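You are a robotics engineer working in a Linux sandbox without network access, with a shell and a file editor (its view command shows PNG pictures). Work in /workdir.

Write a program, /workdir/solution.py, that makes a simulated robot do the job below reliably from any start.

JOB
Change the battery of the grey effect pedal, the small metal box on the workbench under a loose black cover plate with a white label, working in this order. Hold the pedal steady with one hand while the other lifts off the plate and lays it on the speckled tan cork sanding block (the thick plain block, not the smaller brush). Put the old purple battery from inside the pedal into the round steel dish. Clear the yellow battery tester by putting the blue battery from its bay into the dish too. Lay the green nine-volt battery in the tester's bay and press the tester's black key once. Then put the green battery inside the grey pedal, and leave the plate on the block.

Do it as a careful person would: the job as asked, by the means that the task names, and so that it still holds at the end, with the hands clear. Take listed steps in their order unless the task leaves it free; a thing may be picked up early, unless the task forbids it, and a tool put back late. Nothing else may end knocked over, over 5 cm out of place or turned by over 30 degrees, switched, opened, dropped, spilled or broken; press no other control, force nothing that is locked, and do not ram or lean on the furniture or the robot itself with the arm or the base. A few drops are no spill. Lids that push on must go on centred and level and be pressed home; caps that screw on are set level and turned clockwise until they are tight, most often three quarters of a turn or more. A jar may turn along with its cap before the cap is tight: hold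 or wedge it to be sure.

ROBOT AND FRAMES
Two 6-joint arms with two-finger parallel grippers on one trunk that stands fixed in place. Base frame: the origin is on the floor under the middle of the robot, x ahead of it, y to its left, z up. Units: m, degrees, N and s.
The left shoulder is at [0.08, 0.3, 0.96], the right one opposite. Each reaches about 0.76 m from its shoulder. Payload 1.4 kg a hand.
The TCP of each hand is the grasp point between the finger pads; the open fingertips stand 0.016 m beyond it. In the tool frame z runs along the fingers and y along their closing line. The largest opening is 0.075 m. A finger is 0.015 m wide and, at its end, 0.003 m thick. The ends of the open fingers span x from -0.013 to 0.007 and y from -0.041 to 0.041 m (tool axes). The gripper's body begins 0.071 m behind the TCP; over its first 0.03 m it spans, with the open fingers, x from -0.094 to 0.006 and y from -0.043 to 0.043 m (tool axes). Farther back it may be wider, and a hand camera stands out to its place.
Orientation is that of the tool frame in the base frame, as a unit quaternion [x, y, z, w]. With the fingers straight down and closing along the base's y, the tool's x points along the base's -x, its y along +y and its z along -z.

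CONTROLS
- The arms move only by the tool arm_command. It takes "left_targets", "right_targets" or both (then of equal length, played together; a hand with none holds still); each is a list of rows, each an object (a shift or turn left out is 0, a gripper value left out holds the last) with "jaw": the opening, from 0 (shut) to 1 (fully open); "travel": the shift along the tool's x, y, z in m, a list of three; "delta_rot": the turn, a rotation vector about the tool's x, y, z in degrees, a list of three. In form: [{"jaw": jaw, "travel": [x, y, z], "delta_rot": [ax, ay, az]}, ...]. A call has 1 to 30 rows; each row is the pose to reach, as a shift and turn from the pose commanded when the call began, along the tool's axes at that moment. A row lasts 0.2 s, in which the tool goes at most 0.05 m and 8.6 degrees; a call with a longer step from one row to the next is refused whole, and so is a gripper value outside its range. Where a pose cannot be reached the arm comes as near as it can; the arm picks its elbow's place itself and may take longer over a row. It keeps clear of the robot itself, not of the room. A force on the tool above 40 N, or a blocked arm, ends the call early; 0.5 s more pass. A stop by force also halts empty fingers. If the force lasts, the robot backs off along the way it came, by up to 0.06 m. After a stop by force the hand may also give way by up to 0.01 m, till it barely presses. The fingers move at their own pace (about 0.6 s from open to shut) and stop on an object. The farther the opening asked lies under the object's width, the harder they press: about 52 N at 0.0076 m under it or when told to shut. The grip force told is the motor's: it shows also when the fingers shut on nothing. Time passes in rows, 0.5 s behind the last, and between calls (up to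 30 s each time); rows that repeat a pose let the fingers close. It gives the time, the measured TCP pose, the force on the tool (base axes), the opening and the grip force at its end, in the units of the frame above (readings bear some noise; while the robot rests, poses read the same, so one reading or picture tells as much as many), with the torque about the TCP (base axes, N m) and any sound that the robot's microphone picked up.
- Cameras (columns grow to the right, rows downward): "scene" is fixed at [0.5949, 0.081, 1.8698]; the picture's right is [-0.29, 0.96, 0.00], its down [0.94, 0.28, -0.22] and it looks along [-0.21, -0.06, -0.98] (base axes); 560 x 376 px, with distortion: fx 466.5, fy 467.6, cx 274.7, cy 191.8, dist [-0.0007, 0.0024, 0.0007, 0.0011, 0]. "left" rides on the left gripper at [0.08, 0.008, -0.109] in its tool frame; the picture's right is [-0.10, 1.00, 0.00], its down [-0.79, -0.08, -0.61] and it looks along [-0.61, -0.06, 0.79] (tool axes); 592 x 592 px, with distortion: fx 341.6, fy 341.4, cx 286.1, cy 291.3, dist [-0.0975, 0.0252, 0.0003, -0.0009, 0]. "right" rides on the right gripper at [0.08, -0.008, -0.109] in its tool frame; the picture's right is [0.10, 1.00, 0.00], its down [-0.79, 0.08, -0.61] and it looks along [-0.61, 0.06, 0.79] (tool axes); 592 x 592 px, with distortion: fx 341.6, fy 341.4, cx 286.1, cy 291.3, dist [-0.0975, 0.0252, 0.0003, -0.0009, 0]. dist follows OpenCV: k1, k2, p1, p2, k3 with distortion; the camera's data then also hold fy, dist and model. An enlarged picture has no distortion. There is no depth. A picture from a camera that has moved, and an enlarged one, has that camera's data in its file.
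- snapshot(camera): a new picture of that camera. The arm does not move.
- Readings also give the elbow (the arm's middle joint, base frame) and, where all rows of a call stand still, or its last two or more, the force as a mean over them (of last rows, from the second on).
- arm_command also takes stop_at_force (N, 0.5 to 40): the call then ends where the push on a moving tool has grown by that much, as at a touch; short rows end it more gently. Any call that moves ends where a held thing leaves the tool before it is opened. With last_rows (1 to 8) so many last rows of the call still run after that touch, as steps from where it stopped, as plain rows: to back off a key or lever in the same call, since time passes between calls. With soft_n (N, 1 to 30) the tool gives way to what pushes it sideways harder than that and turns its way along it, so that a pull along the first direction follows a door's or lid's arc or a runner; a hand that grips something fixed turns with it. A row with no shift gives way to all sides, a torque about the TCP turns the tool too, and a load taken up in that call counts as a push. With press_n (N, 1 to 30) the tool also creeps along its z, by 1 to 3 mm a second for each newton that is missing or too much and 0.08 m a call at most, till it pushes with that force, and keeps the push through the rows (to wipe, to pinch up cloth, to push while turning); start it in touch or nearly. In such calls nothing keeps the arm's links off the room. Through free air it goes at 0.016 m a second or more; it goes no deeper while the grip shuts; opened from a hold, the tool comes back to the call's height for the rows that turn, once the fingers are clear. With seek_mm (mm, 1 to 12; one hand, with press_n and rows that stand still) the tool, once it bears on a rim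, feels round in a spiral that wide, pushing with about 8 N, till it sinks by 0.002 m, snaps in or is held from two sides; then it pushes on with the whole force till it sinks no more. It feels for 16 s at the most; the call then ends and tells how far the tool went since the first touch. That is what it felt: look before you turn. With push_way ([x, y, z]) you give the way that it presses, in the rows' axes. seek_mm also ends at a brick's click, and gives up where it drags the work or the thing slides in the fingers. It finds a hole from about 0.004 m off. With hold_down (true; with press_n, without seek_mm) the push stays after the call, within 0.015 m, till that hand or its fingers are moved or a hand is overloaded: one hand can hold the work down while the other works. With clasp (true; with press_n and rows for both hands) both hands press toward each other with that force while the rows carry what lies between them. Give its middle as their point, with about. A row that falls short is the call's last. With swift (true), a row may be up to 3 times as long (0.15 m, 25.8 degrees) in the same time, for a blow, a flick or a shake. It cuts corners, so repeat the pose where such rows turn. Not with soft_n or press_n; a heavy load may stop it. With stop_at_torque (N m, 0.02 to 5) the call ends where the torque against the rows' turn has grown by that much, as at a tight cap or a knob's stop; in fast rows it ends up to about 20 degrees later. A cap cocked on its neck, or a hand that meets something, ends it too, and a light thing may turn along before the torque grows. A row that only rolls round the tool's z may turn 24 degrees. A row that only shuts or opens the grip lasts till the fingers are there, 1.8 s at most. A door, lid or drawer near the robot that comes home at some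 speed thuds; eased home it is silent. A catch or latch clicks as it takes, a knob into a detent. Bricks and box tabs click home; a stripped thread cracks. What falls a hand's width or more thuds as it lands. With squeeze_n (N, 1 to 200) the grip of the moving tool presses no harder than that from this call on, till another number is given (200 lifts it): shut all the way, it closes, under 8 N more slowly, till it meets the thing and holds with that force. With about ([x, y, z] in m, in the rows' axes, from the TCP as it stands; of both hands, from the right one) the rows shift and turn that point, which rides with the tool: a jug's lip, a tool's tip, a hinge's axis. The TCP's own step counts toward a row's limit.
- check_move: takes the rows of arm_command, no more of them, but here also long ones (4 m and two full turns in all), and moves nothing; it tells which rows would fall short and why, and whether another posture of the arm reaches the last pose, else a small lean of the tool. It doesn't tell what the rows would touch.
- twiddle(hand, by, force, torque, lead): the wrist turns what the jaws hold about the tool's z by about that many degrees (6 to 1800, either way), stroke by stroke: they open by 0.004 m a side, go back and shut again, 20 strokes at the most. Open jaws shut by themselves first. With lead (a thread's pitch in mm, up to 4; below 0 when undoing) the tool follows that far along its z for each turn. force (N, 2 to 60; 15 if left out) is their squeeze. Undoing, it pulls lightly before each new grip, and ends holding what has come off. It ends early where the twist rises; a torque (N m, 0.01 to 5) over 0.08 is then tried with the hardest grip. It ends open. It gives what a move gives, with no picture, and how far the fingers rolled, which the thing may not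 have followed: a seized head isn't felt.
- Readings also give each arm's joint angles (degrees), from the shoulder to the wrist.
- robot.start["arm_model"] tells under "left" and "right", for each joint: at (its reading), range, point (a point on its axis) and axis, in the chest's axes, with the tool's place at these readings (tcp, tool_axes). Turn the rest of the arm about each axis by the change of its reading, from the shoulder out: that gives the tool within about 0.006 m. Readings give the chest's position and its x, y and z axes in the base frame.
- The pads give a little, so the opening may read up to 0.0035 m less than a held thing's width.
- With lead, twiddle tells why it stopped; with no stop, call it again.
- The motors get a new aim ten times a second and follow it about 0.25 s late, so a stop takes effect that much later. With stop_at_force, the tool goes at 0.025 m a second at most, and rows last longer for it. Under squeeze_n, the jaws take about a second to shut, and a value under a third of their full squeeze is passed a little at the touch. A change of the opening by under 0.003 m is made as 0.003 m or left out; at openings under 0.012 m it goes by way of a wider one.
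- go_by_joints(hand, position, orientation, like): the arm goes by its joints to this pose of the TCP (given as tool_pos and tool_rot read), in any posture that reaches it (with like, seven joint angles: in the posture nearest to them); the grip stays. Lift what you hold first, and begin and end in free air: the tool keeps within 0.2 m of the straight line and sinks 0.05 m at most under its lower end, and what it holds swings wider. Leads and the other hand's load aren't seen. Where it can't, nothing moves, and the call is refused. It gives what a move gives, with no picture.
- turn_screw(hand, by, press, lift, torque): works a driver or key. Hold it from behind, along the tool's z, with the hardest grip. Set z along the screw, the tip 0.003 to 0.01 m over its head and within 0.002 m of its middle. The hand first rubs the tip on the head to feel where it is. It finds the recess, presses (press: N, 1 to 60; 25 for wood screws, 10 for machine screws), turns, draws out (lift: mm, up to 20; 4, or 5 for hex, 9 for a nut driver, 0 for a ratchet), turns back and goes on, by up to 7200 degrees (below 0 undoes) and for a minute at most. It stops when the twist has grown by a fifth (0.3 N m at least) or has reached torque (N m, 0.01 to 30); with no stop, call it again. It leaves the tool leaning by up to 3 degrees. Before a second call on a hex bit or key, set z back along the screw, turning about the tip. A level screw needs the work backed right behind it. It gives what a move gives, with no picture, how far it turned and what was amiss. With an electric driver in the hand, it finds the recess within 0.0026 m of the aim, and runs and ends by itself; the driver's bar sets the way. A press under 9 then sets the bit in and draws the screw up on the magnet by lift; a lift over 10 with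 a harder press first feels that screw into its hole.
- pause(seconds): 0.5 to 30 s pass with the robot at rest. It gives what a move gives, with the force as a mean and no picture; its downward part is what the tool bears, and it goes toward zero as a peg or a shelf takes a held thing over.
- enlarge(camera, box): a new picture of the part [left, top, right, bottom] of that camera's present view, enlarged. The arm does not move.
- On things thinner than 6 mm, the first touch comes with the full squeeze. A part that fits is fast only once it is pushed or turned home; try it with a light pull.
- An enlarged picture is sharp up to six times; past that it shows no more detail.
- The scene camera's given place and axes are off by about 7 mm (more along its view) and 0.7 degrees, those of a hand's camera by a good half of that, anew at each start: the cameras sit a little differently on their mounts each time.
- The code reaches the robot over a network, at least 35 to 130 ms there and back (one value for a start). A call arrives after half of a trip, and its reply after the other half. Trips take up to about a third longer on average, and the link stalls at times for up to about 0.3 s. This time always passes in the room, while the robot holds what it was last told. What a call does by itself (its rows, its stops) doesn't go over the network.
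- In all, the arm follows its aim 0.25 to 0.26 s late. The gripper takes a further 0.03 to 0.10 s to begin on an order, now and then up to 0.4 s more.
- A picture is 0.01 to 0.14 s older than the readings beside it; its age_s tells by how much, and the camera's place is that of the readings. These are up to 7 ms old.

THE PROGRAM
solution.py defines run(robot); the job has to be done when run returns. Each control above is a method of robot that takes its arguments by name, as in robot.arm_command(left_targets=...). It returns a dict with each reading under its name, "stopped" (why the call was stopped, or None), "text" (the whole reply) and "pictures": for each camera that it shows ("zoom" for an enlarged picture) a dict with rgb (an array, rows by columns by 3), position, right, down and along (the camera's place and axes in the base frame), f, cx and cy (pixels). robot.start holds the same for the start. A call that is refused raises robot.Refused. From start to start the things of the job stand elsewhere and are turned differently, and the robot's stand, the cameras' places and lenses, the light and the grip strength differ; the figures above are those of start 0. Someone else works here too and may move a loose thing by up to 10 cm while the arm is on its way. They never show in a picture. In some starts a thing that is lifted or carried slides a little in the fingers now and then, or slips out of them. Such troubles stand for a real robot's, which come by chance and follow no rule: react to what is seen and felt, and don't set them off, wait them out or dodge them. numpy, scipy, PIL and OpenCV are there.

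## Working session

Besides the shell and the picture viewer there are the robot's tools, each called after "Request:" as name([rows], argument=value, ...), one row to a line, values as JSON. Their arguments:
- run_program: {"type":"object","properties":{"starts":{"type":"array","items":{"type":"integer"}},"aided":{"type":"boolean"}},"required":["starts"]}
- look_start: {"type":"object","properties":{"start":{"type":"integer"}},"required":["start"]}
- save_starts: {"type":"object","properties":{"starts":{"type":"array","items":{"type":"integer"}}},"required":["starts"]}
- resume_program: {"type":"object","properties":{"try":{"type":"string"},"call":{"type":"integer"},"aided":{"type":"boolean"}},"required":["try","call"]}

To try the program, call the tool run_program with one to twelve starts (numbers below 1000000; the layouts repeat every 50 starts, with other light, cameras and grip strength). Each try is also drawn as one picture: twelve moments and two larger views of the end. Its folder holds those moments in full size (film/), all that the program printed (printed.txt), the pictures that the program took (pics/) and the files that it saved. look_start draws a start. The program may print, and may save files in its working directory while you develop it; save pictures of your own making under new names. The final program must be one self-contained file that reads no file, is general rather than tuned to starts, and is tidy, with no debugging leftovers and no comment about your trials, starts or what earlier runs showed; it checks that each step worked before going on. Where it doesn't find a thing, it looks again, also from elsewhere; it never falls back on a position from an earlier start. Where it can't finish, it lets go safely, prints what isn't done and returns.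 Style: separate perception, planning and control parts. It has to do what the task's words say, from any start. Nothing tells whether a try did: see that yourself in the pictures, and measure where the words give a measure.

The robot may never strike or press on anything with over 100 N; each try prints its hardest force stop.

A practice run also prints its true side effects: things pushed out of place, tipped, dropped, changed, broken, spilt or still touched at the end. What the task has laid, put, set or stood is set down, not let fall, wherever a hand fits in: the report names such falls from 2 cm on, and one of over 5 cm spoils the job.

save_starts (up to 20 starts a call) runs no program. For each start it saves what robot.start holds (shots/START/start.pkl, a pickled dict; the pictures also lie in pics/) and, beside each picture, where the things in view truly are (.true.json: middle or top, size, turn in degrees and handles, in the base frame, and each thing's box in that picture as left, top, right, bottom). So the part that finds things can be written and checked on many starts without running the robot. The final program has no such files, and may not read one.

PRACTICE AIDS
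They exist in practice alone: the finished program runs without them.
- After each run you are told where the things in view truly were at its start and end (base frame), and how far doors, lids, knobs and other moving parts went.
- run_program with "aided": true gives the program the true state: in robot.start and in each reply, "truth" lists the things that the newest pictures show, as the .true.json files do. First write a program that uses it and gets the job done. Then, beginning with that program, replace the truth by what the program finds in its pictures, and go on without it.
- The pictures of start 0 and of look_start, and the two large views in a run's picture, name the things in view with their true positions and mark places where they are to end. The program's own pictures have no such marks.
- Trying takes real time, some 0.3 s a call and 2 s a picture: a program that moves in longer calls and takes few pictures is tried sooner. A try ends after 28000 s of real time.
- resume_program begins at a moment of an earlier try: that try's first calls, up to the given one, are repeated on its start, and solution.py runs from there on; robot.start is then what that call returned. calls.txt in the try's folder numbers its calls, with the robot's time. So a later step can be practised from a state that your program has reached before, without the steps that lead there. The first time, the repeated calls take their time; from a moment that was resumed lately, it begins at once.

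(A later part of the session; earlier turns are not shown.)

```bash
            if wanted and not anchor.measured and self.false_alarms < 3:
                self.planner.setbacks.append(planned)
                raise Misplaced(f"the {anchor.name} is not where it was")

        self.crew.travel(hand, hand.angles(planned.raised(entry)))
        check()
        hand.follow([hand.angles(aim().raised(entry))], 0.06)
        for gap in (entry, last_gap) if entry > last_gap + 8 * MM else (entry,):
            if gap < entry:
                hand.lower(aim().raised(gap).p, slack=np.inf)
            for _ in range(5):
                check()
                if hand.steer(aim().raised(gap), tolerance):
                    break

    def pick(self, move):
        hand, thing = move.hand, move.anchor

        def aim():
            return thing.pose @ move.tool

        hand.open(move.opening)
        depth = -lowest(thing.shape.balls, Pose(-thing.pose.p, -thing.pose.R)) - lowest(
            hand.balls()[hand.tip_balls()], aim())
        spare = (move.opening - width_at(thing, move.tool)) / 2
        self.approach(move, aim, float(np.clip(spare / 3, 0.6 * MM, 1.2 * MM)), depth + 6 * MM)
        if hand.lower(aim().p, slack=depth / 3) > max(0.55 * depth, 1.8 * MM):
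            thing.doubt = thing.doubt + TOUCHED
            raise self.setback(hand, f"the fingers do not get round the {thing.name}")
        lift = self.planner.lift(thing, thing.pose)
        hand.take(thing, 40)
        self.scene.opened |= thing is self.scene.plate
        hand.rise(lift)

    def put(self, hand, stop, goal):
        """Set the hand's load down at a stop on the way to the goal, or at the goal itself."""
        thing, balls = hand.load, hand.load.shape.balls
        self.lookout.look(hand)
        choice = self.planner.set_down(self.crew.free(), hand, stop, goal, self.crew.screens(hand))
        if choice is None:
            raise Stuck(f"there is no place for the {thing.name}")
        move, stop = choice
        spot = move.tool @ hand.grip.inverse()

        def aim(R=None):
            """The planned tool pose, shifted for how the load now sits in the fingers."""
            tool, wanted = move.anchor.pose @ move.tool, move.anchor.pose @ spot
            tool = Pose(tool.p, tool.R if R is None else R)
            actual = tool @ hand.grip.inverse()
            return tool.shifted([*(wanted.p - actual.p)[:2], lowest(balls, wanted) - lowest(balls, actual)])

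        self.approach(move, aim, stop.tolerance, self.planner.lift(thing, move.anchor.pose @ spot))
        if hand.lower(aim(hand.pose.R).p, push=4 * MM, slack=3 * MM) > 5.5 * MM:
            raise self.setback(hand, f"the {thing.name} meets something on its way down")
        hand.open(move.opening)
        thing.pose, thing.fell = self.scene.settled(thing), False
        self.crew.withdraw(hand)

    def move(self, thing, goal):
        """Get a thing to its goal, and see that it is there."""
        crew, lookout, hand = self.crew, self.lookout, self.crew.carrier()
        for detours in range(6):
            stop = None
            if not thing.held:
                lookout.inspect(thing, hand)
                if goal.anchor.pose is not None and goal.met(thing) and not thing.fell:
                    return
            if not goal.anchor.measured:
                lookout.inspect(goal.anchor)
            if not thing.held:
                screens = [crew.holder.obstacle()] if crew.holder else []
                carry = self.planner.next_carry(crew.free(), thing, goal, screens, detours)
                if carry is None and goal.met(thing):
                    return
                if carry is None and crew.holder and self.scene.opened:
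                    self.release_pedal()
                    continue
                if carry is None:
                    raise Stuck(f"no hand can take the {thing.name} to the {goal.anchor.name}")
                pick, stop = carry
                self.pick(pick)
            hand = crew.carrier()
            self.put(hand, stop, goal)
        raise Stuck(f"the {thing.name} does not get to the {goal.anchor.name}")

    def hold_pedal(self):
        """Pinch the pedal's wall with the hand that is farther from the block."""
        crew, pedal = self.crew, self.scene.pedal
        for thing in (self.scene.block, self.scene.plate):
            if not thing.measured:
                self.lookout.inspect(thing)
        hand = crew.right if self.scene.block.pose.p[1] > -0.05 else crew.left
        self.lookout.inspect(pedal, hand)
        move = self.planner.hold(hand)
        if move is None:
            raise Stuck("the pedal cannot be held")
        hand.open(move.opening)
        self.approach(move, lambda: pedal.pose @ move.tool, 1.0 * MM, 15 * MM)
        if hand.lower((pedal.pose @ move.tool).p, slack=3 * MM) > 5 * MM:
            raise self.setback(hand, "the fingers do not get round the pedal's wall")
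        hand.drive.jaws(0.0, 12)
        for thing in (pedal, self.scene.plate):
            thing.doubt = ROUGH
        if not 1.5 * MM < hand.drive.opening < move.opening - 2 * MM:
            hand.open(move.opening)
            raise self.setback(hand, "the fingers missed the pedal's wall")
        crew.holder, self.hold_opening = hand, move.opening

    def release_pedal(self):
        hand, self.crew.holder = self.crew.holder, None
        if hand is not None:
            hand.open(self.hold_opening)
            self.scene.pedal.doubt = ROUGH
            self.crew.withdraw(hand)

    def test_battery(self):
        """Lay the green battery in the bay and press the key; its click tells that it went down."""
        tester = self.scene.tester
        if self.key_pressed:
            return
        bay = InBay(self.scene, tester)
        self.move(self.scene.green, bay)
        move = min(filter(None, map(self.planner.press, self.crew.hands)), key=lambda m: m.cost, default=None)
        if move is None:
            raise Stuck("no hand reaches the tester's key")
        hand = move.hand
        hand.open(0.0)
        self.approach(move, lambda: tester.pose @ move.tool, 1.2 * MM, 9 * MM)
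        if not bay.met(self.scene.green):
            raise Misplaced("the green battery is no longer in the bay")
        hand.drive.sounds.clear()
        try:
            for push in (12 * MM, 24 * MM):
                if not any("click" in sound for sound in hand.drive.sounds):
                    hand.lower((tester.pose @ move.tool).p, push, np.inf)
            pressed_at = hand.pose
            hand.rise(0.02)
        finally:
            self.key_pressed = any("click" in sound for sound in hand.drive.sounds)
        if not self.key_pressed:
            self.planner.setbacks.append(pressed_at)
            raise Mishap("the key did not click")

    def review(self, goals):
        """See from above that all is where it was put, and mend what is not."""
        seen = self.lookout.survey()
        for thing, goal in goals:
            if thing not in seen or not goal.met(thing):
                self.move(thing, goal)

    def clear_hands(self):
        """Set down whatever is held, let go of the pedal and draw the hands back."""
        carrier = self.crew.carrier()
        if carrier:
            try:
                self.put(carrier, None, OnBench(self.scene, self.planner.stops(carrier.pose.p)))
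            except (Mishap, Stuck):
                if carrier.load is not None:
                    self.put_down_here(carrier)
        self.release_pedal()
        self.crew.park(*self.crew.idle())

    def put_down_here(self, hand):
        gap = lowest(hand.balls(), hand.pose) - self.scene.support(hand.load.pose.p)
        hand.lower(hand.pose.p - Z * gap, push=6 * MM)
        hand.open(min(OPENING, hand.drive.opening + 8 * MM))
        self.crew.withdraw(hand)

    def steps(self):
        """What is to be done, in its order: (words, method, arguments)."""
        scene = self.scene
        goals = [(scene.plate, OnBlock(scene, scene.block)), (scene.purple, InDish(scene, scene.dish)),
                 (scene.blue, InDish(scene, scene.dish)), (scene.green, InPedal(scene, scene.pedal))]
        return [("look over the bench", self.lookout.get_ready, ()),
                ("hold the pedal", self.hold_pedal, ()),
                ("lay the plate on the block", self.move, goals[0]),
                ("let go of the pedal", self.release_pedal, ()),
                ("put the purple battery into the dish", self.move, goals[1]),
                ("put the blue battery into the dish", self.move, goals[2]),
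                ("test the green battery", self.test_battery, ()),
                ("put the green battery into the pedal", self.move, goals[3]),
                ("check the result", self.review, (goals,))]

    def run(self):
        to_do = self.steps()
        try:
            while to_do:
                self.persist(to_do[0][1], *to_do[0][2])
                to_do.pop(0)
        except Stuck as reason:
            print(f"Stopping: {reason}.")
        try:
            self.persist(self.clear_hands)
        except Stuck:
            to_do.append(("draw the hands back",))
        print("Not done: " + "; ".join(step[0] for step in to_do) if to_do else "The battery is changed.")


def run(robot):
    Job(robot).run()
''')
E
python3 - <<'E'
s=open('/workdir/dev/dbg.py').read()
s=s.replace("('left_','right_','chest','text','pictures','clock','truth')","('left_','right_','chest','text','pictures','clock','truth','left joints','right joints')").replace("str(v)[:90]","str(v)[:160]")
s=s.replace("""f"jaw={rows[0]['jaw']*75:.1f}" if 'jaw' in rows[0] else ''""","""f"jaw={rows[-1]['jaw']*75:.1f}" if 'jaw' in rows[-1] else ''""")
a=s.index("def _prelook")
s=s[:a]+'''_looks=[]
def _save(L,kind,hand,w):
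    def P(p): return None if p is None else (p.p.copy(),p.R.copy())
    _looks.append(dict(kind=kind,side=hand and hand.side,wanted=[t.name for t in w],opened=L.scene.opened,things=[(t.name,P(t.pose),t.doubt.copy(),t.held) for t in L.scene.things],
        hands={h.side:dict(q=h.drive.q.copy(),opening=h.drive.opening,state=h.calibration.state.copy(),cov=h.calibration.cov.copy(),last=h.calibration.last,mount=P(h.mount),gains=h.gains,load=h.load and h.load.name,grip=P(h.grip),firm=P(h.firm_grip)) for h in L.crew.hands},gains=L.gains))
def _keep(L):
    p=dict(L.robot.pic); p['rgb']=cv2.imencode('.jpg',p['rgb'][:,:,::-1],[1,97,cv2.IMWRITE_JPEG_SAMPLING_FACTOR,cv2.IMWRITE_JPEG_SAMPLING_FACTOR_444])[1]
    _looks[-1].update(pic=p,n=L.robot.picn,truth=dict(L.robot.truth),after=[(t.name,t.pose and (t.pose.p,t.pose.R)) for t in L.scene.things])
def _prelook(job,hand,*w): _fits.clear(); hand.before=hand.pose; _save(job,'look',hand,w)
def _look(job,seen,t,hand,*w):
    note(f'  look #{job.robot.picn} {hand.side} {t:.1f}s corr',hand.before.twist_to(hand.pose)*np.r_[[1e3]*3,[57.3]*3],_things(job,seen)); _draw(job,hand.side); _keep(job)
    if hand.load is not None: G=hand.grip.inverse(); note('     grip',G.p*1e3,'SLID' if hand.grip is hand.firm_grip else '',_ypr(hand.pose),'load tilt',np.degrees(np.arcsin(hand.load.pose.R[2,:2])))
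_wrap(Lookout,'look',_prelook,_look)
_wrap(Lookout,'survey',lambda j:(_fits.clear(),j.crew.park(*j.crew.idle()),_save(j,'survey',None,())),lambda j,seen,t:(note(f'  survey #{j.robot.picn} {t:.1f}s',_things(j,seen)),_draw(j,'scene'),_keep(j)))
_wrap(Hand,'calibrate_mount',lambda h:_fits.clear(),lambda h,r,t:note('  mount',h.side,r,h.mount.p*1e3,_fits[-1].quality(_fits[-1].things[0])))
_wrap(Hand,'steer',lambda h,g,tol:note('  steer miss',h.miss(g)*[1e3,1e3,1e3,1],'angle %.1f'%h.pose.gap(g)[1]))
_wrap(Hand,'lower',None,lambda h,r,t,p,*a,**k:note('  lowered; off by',(h.pose.p-p)*1e3,a,k))
_wrap(Job,'approach',lambda j,m,*a,**k:note(' approach',_mv(m)))
_wrap(Planner,'next_carry',None,lambda j,r,t,*a:note(f' plan {t:.1f}s',r and (_mv(r[0]),'->',r[1].anchor.name,getattr(r[1],'places',[''])[0])))
_wrap(Job,'move',lambda j,t,*a,**k:note('MOVE',t.name))
_wrap(Lookout,'inspect',lambda j,t,*a,**k:note('INSPECT',t.name))
def print(*a): builtins.print(*a); note('PRINT',*a)
def main(spy): Job(spy).run()
def run(robot):
    t=time.time(); spy=Spy(robot)
    try: main(spy)
    except Exception: note(traceback.format_exc()); builtins.print(traceback.format_exc()[-500:])
    pickle.dump(dict(start={k:v for k,v in robot.start.items() if k!='pictures'},looks=_looks),open('looks.pkl','wb'))
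    note('TRUTH',*[f"{k[:3]} {np.array(v['centre'])*1e3} yaw {v.get('yaw')} tilt {v.get('tilt')};" for k,v in spy.truth.items()])
    builtins.print('real time %.0f'%(time.time()-t))
'''
open('/workdir/dev/dbg.py','w').write(s)
E
dev/build.sh dev/dbg.py; cd /tmp && python3 -c "
import sys; sys.path.insert(0,'/workdir/dev'); import sol" && cat /workdir/dev/t12.py /workdir/dev/t13.py /workdir/dev/t11.py | head -60
```

```text
from viz import *
from util import ortho
np.set_printoptions(suppress=True,linewidth=200,precision=2)
ims=[]
for i in range(0,40,2):
    s=pickle.load(open(f'shots/{i}/start.pkl','rb')); p=s['pictures']['scene']
    ims.append(ortho(p,(0.48,0),0.9,0.42,0.26,0.0022,yaw=-90,grid=False))
mont(ims,'view/a.png',4,1,[str(i) for i in range(0,40,2)])
from viz import *
from util import ortho
D=pickle.load(open('dev/d008.pkl','rb')); ims=[]
def pic(r,h,cam):
    p=dict(r['pictures'][h]); p['position']=cam.p; p['right'],p['down'],p['along']=cam.R.T; return p
for d,idx in (('008_start0',(0,)),('008_start5',(0,8)),('008_start13',(0,8))):
    L=loadlog('runs/'+d); TT=truth_things(L[0][2]['truth']); TT={**truth0(int(d[9:])),**TT}
    K,rows=D[d,'right']; snaps=[r for n,k,r in L if n=='snapshot' and k['camera']=='right']
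    for i in idx:
        g=TT['green'].pose; ims.append(ortho(pic(snaps[i],'right',rows[i][3]),g.p,0.897,.045,.035,.00018,g.yaw))
for i in (1,2,4,5):
    g=TT['blue'].pose; ims.append(ortho(pic(snaps[i],'right',rows[i][3]),g.p,0.906,.045,.035,.00018,g.yaw))
mont(ims,'view/a.png',3)
from viz import *
np.set_printoptions(suppress=True,linewidth=200,precision=2)
D=pickle.load(open('dev/d008.pkl','rb')); V=[]
for d in ('008_start0','008_start5','008_start13'):
    L=loadlog('runs/'+d); TT=truth_things(L[0][2]['truth']); TT={**truth0(int(d[9:])),**TT}
    K,rows=D[d,'left']; snaps=[r for n,k,r in L if n=='snapshot' and k['camera']=='left']
    for i in (0,1,2,3):
        v=View(snaps[i]['pictures']['left']); v.pose=rows[i][3]
        cv2.fillPoly(m:=np.zeros((592,592),np.uint8),[np.int32([(0,592),(0,430),(190,235),(222,245),(225,430),(365,430),(360,230),(390,225),(592,430),(592,592)])],1); v.covered=m>0
        V.append((v,TT))
def score(shape,name):
    t=0;n=0
    for v,TT in V:
        e=Edges(v,v.pose,Thing(name,shape,TT[name].pose))
        if len(e):
            o,s=e.match(v,2); t+=(s*np.exp(-.5*o**2)).sum(); n+=len(e)
    return round(t/n,2)
for z in(19,20,21,22): print('rim',z,[(r,float(score(DishShape().circle(0,0,z,r,'warm',1).box((0,1),(0,1),(0,1)).done(),'dish'))) for r in(72,73,74,75,76,77)])
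DishShape.RIM=75;DishShape.FLOOR=69
for z in(-20,-18): print('floor',z,[(r,float(score(DishShape().circle(0,0,z,r,'light',-1).box((0,1),(0,1),(0,1)).done(),'dish'))) for r in(64,66,67,68,69,70,71,72)])
import sol
sol.CHANNELS['cork']=lambda rgb: cv2.morphologyEx(sol.CHANNELS['light'](rgb),cv2.MORPH_CLOSE,cv2.getStructuringElement(cv2.MORPH_ELLIPSE,(7,7))); sol.CHANNEL_NAMES.append('cork')
for ch in('light','cork'):
  for z in(14,15): print(ch,z,[(d,float(score(Shape().rectangle((-55+d,55-d),(-31+d,31-d),z,ch,-1,corner=4).box((0,1),(0,1),(0,1)).done(),'block'))) for d in(-1,0,.5,1,1.5,2,3,8)])
```

```bash
cd /workdir && ls && ls src dev && wc -l src/*.py && cat src/10_geometry.py src/20_shapes.py
```

```text
dev
pics
runs
shots
solution.py
src
start0
view
dev:
base.py
build.sh
d004.pkl
d008.pkl
dbg.py
dims.py
e1.py
e2.py
e3.py
e4.py
e5.py
e6.py
e7.py
kin.py
log.py
mont.py
sol.py
t1.py
t10.py
t11.py
t12.py
t13.py
t14.py
t15.py
t16.py
t17.py
t2.py
t3.py
t4.py
t5.py
t6.py
t7.py
t8.py
t9.py
util.py
viz.py

src:
10_geometry.py
20_shapes.py
30_vision.py
32_search.py
34_scene.py
40_arm_model.py
41_goals.py
42_grasps.py
60_drive.py
62_hand.py
64_lookout.py
70_job.py
   104 src/10_geometry.py
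   236 src/20_shapes.py
   326 src/30_vision.py
    75 src/32_search.py
   207 src/34_scene.py
   115 src/40_arm_model.py
   129 src/41_goals.py
   266 src/42_grasps.py
    94 src/60_drive.py
   197 src/62_hand.py
   148 src/64_lookout.py
   256 src/70_job.py
  2153 total
import collections
import functools
import heapq
import itertools
import math

import cv2
import numpy as np
from scipy.spatial.transform import Rotation

# ======================================================================================
# Geometry
# ======================================================================================

MM = 0.001
BENCH = 0.88
OPENING = 0.075
X, Y, Z = np.eye(3)
FINGERS_DOWN = np.diag([-1.0, 1.0, -1.0])


def turn(axis, degrees):
    return Rotation.from_rotvec(np.asarray(axis, float) * math.radians(degrees)).as_matrix()


def rotvec(matrix):
    return Rotation.from_matrix(matrix).as_rotvec()


def unit(v):
    return v / np.maximum(np.linalg.norm(v, axis=-1, keepdims=True), 1e-12)


def ramp(values, low, high):
    return np.clip((values - low) / (high - low), 0, 1)


def wrap(degrees, period=360.0):
    return (degrees + period / 2) % period - period / 2


def lean(yaw, pitch, roll=0.0):
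    """Tool axes: fingers down, rolled sideways, swung ahead by pitch, all turned by yaw."""
    return turn(Z, yaw) @ turn(Y, -pitch) @ turn(X, roll) @ FINGERS_DOWN


class Pose:
    """A rigid placement, or an array of them; `a @ b` chains two and `a(points)` maps points."""

    def __init__(self, p=(0.0, 0.0, 0.0), R=np.eye(3)):
        self.p, self.R = np.array(p, float), np.array(R, float)

    @staticmethod
    def stack(poses):
        return Pose(np.reshape([pose.p for pose in poses], (-1, 3)),
                    np.reshape([pose.R for pose in poses], (-1, 3, 3)))

    def __getitem__(self, index):
        return Pose(self.p[index], self.R[index])

    def __matmul__(self, other):
        return Pose(self.p + (self.R @ other.p[..., None])[..., 0], self.R @ other.R)

    def __call__(self, points):
        return np.asarray(points, float) @ self.R.T + self.p

    def inverse(self):
        return Pose(-self.R.T @ self.p, self.R.T)

    def local(self, points):
        return (np.asarray(points, float) - self.p) @ self.R

    def shifted(self, by):
        return Pose(self.p + by, self.R)

    def raised(self, by):
        return self.shifted(Z * by)

    def nudged(self, twist):
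        """Shifted by twist[:3] and turned about its own origin by twist[3:] (base axes)."""
        return Pose(self.p + twist[:3], Rotation.from_rotvec(twist[3:]).as_matrix() @ self.R)

    def twist_to(self, other):
        return np.r_[other.p - self.p, rotvec(other.R @ self.R.T)]

    def toward(self, other, share):
        return self.nudged(self.twist_to(other) * share)

    def gap(self, other):
        """Distance and angle (degrees) to another pose."""
        twist = self.twist_to(other)
        return np.linalg.norm(twist[:3]), math.degrees(np.linalg.norm(twist[3:]))

    @property
    def yaw(self):
        return math.degrees(math.atan2(self.R[1, 0], self.R[0, 0]))


def spread(shift, degrees, lift=None, tilt=None):
    """Covariance of a twist; height and tilt may have spreads of their own."""
    lift, tilt = shift if lift is None else lift, degrees if tilt is None else tilt
    return np.diag(np.r_[shift, shift, lift, np.radians([tilt, tilt, degrees])] ** 2 + 1e-14)


# ======================================================================================
# Shapes of the things and of the hand (mm, about each thing's middle)
# ======================================================================================

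def _chroma(weights):
    return lambda rgb: 3 * (rgb @ np.float32(weights)) / (rgb.sum(-1) + 45)


def _light(rgb):
    return rgb.mean(-1) / (0.35 * rgb.mean() + 35)


# Picture channels, each scaled so that a clear edge is a step of about 1.
CHANNELS = {
    "light": _light,
    "cork": lambda rgb: cv2.morphologyEx(_light(rgb), cv2.MORPH_CLOSE,
                                         cv2.getStructuringElement(cv2.MORPH_ELLIPSE, (7, 7))),
    "backdrop": lambda rgb: (2 * rgb[..., 0] - rgb[..., 2]) / (0.7 * rgb.mean() + 70),
    "warm": _chroma([2.0, 0.0, -2.0]),
    "yellow": _chroma([0.0, 2.0, -2.0]),
    "green": _chroma([-1.0, 1.3, -0.3]),
    "blue": _chroma([-0.7, -0.3, 1.0]),
    "purple": _chroma([0.4, -1.8, 1.4]),
}
CHANNEL_NAMES = list(CHANNELS)

# The bench's wood (red, green, blue), and each battery's range of hue and least saturation.
WOOD = np.array([1.25, 1.0, 0.71])
TINTS = {"green": (128, 190, 0.10), "blue": (205, 237, 0.22), "purple": (243, 320, 0.15)}


def tint(rgb, colour):
    """How much each pixel has of a battery's colour, from 0 to 1."""
    hue, saturation, value = np.moveaxis(cv2.cvtColor(rgb, cv2.COLOR_RGB2HSV), -1, 0)
    low, high, least = TINTS[colour]
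    return (ramp(saturation * value / (value + 12), 0.6 * least, 1.4 * least)
            * ramp(hue, low - 5, low + 5) * ramp(hue, high + 5, high - 5))


# The floor of the tester's bay, the top of its key, and the floor of the pedal's compartment.
BAY, KEY, COMPARTMENT = np.array([(-26, -18, 1), (35, -18.2, 18), (29, 0, -8)]) * MM


def within(xs, ys):
    return lambda x, y: (x >= xs[0]) & (x <= xs[1]) & (y >= ys[0]) & (y <= ys[1])


def around(half_x, half_y):
    return within((-half_x, half_x), (-half_y, half_y))


def disc(radius):
    return lambda x, y: np.hypot(x, y) <= radius


class Shape:
    """What a thing looks like (edges, patches on its top) and the room that it takes (boxes)."""

    STEP = 3.0

    def __init__(self, period=180, colour=None):
        """`period`: the turn (degrees) after which the top view is about the same again."""
        self.period, self.colour = period, colour
        self.rows, self.patches, self.boxes = [], [], []
        self.middles = self.halves = self.extent = self.foot = self.balls = None

    def edge(self, a, b, face, side, channel, sign, radius=None):
        a, b = np.array(a, float), np.array(b, float)
        count = max(1, round(np.linalg.norm(b - a) / self.STEP))
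        for share in (np.arange(count) + 0.5) / count:
            self.rows.append(np.r_[(a + (b - a) * share) * MM, unit(b - a), face, side,
                                   -1.0 if radius is None else radius * MM,
                                   CHANNEL_NAMES.index(channel), sign])
        return self

    def line(self, a, b, z, channel, sign):
        """A level line; the channel changes by `sign` from its left to its right."""
        side = unit(np.array([b[1] - a[1], a[0] - b[0], 0.0]))
        return self.edge((*a, z), (*b, z), Z, side, channel, sign)

    def rectangle(self, xs, ys, z, channel, sign, corner=1.0):
        """A level rectangle; the channel changes by `sign` from inside to outside."""
        corners = np.array([(xs[0], ys[0]), (xs[1], ys[0]), (xs[1], ys[1]), (xs[0], ys[1])], float)
        for a, b in zip(corners, np.roll(corners, -1, 0)):
            self.line(a + unit(b - a) * corner, b - unit(b - a) * corner, z, channel, sign)
        return self

    def circle(self, x, y, z, radius, channel, sign):
        count = int(np.clip(2 * np.pi * radius / self.STEP, 10, 90))
        angles = np.linspace(0, 2 * np.pi, count + 1)
        ring = np.c_[x + radius * np.cos(angles), y + radius * np.sin(angles)]
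        for a, b in zip(ring, ring[1:]):
            self.line(a, b, z, channel, sign)
        return self

    def outline(self, xs, ys, zs, radius, channel, sign, corner=None):
        """The silhouette of a box with rounded edges (`corner`: radius of the upright ones)."""
        limits, axes = np.array([xs, ys, zs], float), np.eye(3)
        corner = radius if corner is None else corner
        for k in range(3):
            i, j = (k + 1) % 3, (k + 2) % 3
            r, trim = (corner, radius) if k == 2 else (radius, corner)
            for si, sj in itertools.product((-1, 1), repeat=2):
                a = np.zeros(3)
                a[i], a[j] = limits[i, int(si > 0)] - si * r, limits[j, int(sj > 0)] - sj * r
                self.edge(a + axes[k] * (limits[k, 0] + trim), a + axes[k] * (limits[k, 1] - trim),
                           axes[i] * si, axes[j] * sj, channel, sign, r)
        return self

    def patch(self, look, weight, area, hole=None):
        """Part of the top view that has (weight > 0) or lacks a look; areas test x, y."""
        self.patches.append((look, weight, area, hole or (lambda x, y: x != x)))
        return self

    def box(self, xs, ys, zs):
        self.boxes.append(np.array([xs, ys, zs], float).T * MM)
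        return self

    def done(self):
        self.rows = np.array(self.rows)
        boxes = np.array(self.boxes).reshape(-1, 2, 3)
        self.middles, self.halves = boxes.mean(1), (boxes[:, 1] - boxes[:, 0]) / 2
        self.extent, self.foot = np.abs(boxes).max((0, 1), initial=0), -boxes[..., 2].min(initial=0)
        grid = np.array(list(itertools.product(np.linspace(-1, 1, 9), np.linspace(-1, 1, 5), (-1, 1))))
        self.balls = np.c_[grid * self.extent, np.zeros(len(grid))]
        return self

    def distance(self, points):
        """Signed distance of points (in the thing's frame) from its solid parts."""
        over = np.abs(points[:, None] - self.middles) - self.halves
        return (np.linalg.norm(np.maximum(over, 0), axis=2) + np.minimum(over.max(2), 0)).min(1)

    def blocks(self, eye, points):
        """Which of the sight lines from eye to points pass through the solid parts."""
        ray = (points - eye)[:, None]
        ray = np.where(np.abs(ray) < 1e-9, 1e-9, ray)
        core = np.maximum(self.halves - 1.2 * MM, 0.2 * MM)
        a, b = (self.middles - core - eye) / ray, (self.middles + core - eye) / ray
        enter, leave = np.minimum(a, b).max(2), np.maximum(a, b).min(2)
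        return ((enter < leave) & (enter > 0) & (enter < 1)).any(1)


class DishShape(Shape):
    RIM, FLOOR, TOP, BOTTOM, WALL = 75.0, 62.0, 21.0, -7.5, 5.0

    def distance(self, points):
        flat, half = np.c_[np.hypot(points[:, 0], points[:, 1]), points[:, 2]] / MM, self.WALL / 2
        section = np.array([(0, self.BOTTOM - half), (self.FLOOR + half, self.BOTTOM - half),
                            (self.RIM - half, self.TOP - half)])
        nearest = []
        for a, way in zip(section, np.diff(section, axis=0)):
            share = np.clip((flat - a) @ way / (way @ way), 0, 1)
            nearest.append(np.linalg.norm(flat - a - share[:, None] * way, axis=1))
        return (np.min(nearest, 0) - half) * MM

    def blocks(self, eye, points):
        heights = np.linspace(self.BOTTOM + 1, self.TOP - 1, 12) * MM
        share = (heights - eye[2]) / np.minimum(points[:, 2:] - eye[2], -1e-6)
        reach = np.linalg.norm(eye[:2] + share[..., None] * (points - eye)[:, None, :2], axis=2)
        inside = reach < np.linspace(self.FLOOR + 1.5, self.RIM - 3, 12) * MM
        return (inside & (share < 1)).any(1) & (~inside & (share < 1)).any(1)


def plate_shape():
    shape = Shape().rectangle((-35, 35), (-15.7, 15.7), 2.8, "light", -1)
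    for s in (1, -1):
        shape.line((-50 * s, -34.8 * s), (50 * s, -34.8 * s), 1.8, "light", 1)
        shape.line((58.8 * s, -25.5 * s), (58.8 * s, 25.5 * s), 1.8, "light", 1)
    for sx, sy in itertools.product((1, -1), repeat=2):
        shape.circle(54.8 * sx, 30.8 * sy, 1.5, 1.6, "light", 1)
    shape.patch("dark", 0.7, around(56, 32), around(38, 19)).patch("dark", -0.5, around(33, 13))
    shape.patch("pale", 0.3, around(33, 13)).patch("dark", -0.3, around(70, 46), around(62, 38))
    return shape.box((-60, 60), (-36, 36), (-1.5, 1.5)).done()


def pedal_shape():
    shape = Shape().outline((-61, 61), (-37, 37), (-11, 24), 0.8, "warm", 1, corner=5)
    shape.rectangle((-58, 58), (-34, 34), 24, "light", 1, corner=4)
    for s in (1, -1):
        shape.box(sorted((58 * s, 61 * s)), (-37, 37), (-11, 24))
        shape.box((-61, 61), sorted((34 * s, 37 * s)), (-11, 24))
    shape.patch("wood", -1, around(59, 35)).patch("wood", 1, around(78, 54), around(66, 42))
    shape.box((-32, -16), (-43, -37), (-10, 6))
    return shape.box((-61, 61), (-37, 37), (-11, -8)).box((-55, 55), (-31, 31), (-24, -11)).done()


def tester_shape():
    shape = Shape(360).rectangle((-48.5, 1.5), (8.6, 30.6), 13.6, "light", -1)
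    shape.rectangle((-51.8, 4.8), (6.1, 33), 13.4, "yellow", 1, corner=2)
    shape.circle(35, -18.2, 17, 7.8, "yellow", 1)
    shape.outline((-59.6, 60.1), (-40.3, 39.7), (-11, 13), 2.5, "yellow", -1)
    # Along the bay and the key the case is lower than its overall box.
    shape.rows = [r for r in shape.rows if r[12] < 0 or r[1] > 0 or r[2] < 0]
    shape.patch("yellow", 1, around(58, 38), within((-56, 6), (-36, 34)))
    shape.patch("yellow", -0.5, within((-50, 3), (7, 32)))
    shape.patch("yellow", -0.7, around(72, 52), around(63, 43))
    shape.box((-60, 60), (-40, 40), (-13, 1)).box((-60, 60), (-1, 40), (1, 13))
    shape.box((1, 60), (-35, -1), (1, 13)).box((27, 43), (-26, -10), (13, 18))
    return shape.box((-60, 18), (-40, -35), (1, 9)).box((-60, -55), (-35, -1), (1, 9)).done()


def block_shape():
    shape = Shape().rectangle((-54.5, 54.5), (-30.5, 30.5), 14, "cork", -1, corner=4)
    shape.patch("speckled", 1, around(52, 28)).patch("speckled", -1, around(70, 46), around(59, 35))
    return shape.box((-55, 55), (-31, 31), (-15, 15)).done()


def dish_shape():
    shape = DishShape(1).circle(0, 0, DishShape.TOP, DishShape.RIM + 0.5, "warm", 1)
    shape.patch("pale", 1, disc(72)).patch("pale", -1, disc(92), disc(78))
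    return shape.box((-75, 75), (-75, 75), (-21, 21)).done()


def battery_shape(colour):
    """The terminals are at the +x end, the print on the +z face."""
    shape = Shape(colour=colour).outline((-24, 21), (-13, 13), (-8.5, 8.5), 2.0, colour, -1)
    shape.patch(colour, 1.3, within((-23, 20), (-12, 12)))
    shape.patch(colour, -1.3, within((-34, 31), (-23, 23)), within((-26, 23), (-15, 15)))
    return shape.box((-24, 24), (-13, 13), (-8.5, 8.5)).done()


def fingers_shape(opening):
    """The outlines of both fingertips as the hand's camera sees them, in the tool frame."""
    shape = Shape()
    shape.STEP = 1.2
    for s in (1, -1):
        def at(x, y, z):
            return x, s * (opening / MM / 2 + y), z
        for a, b, side in ((at(6.5, 3.2, 13), at(6.5, 6.8, -12), s * Y),
                           (at(6.0, 0.3, 15.8), at(6.0, 2.5, 15.8), Z),
                           (at(5.0, 0, 16), at(-4, 0, 16), -s * Y),
                           (at(-6, 0, 15), at(-28, 0.5, -9), -s * Y)):
            shape.edge(a, b, X, side, "backdrop", 1)
    return shape.done()
```

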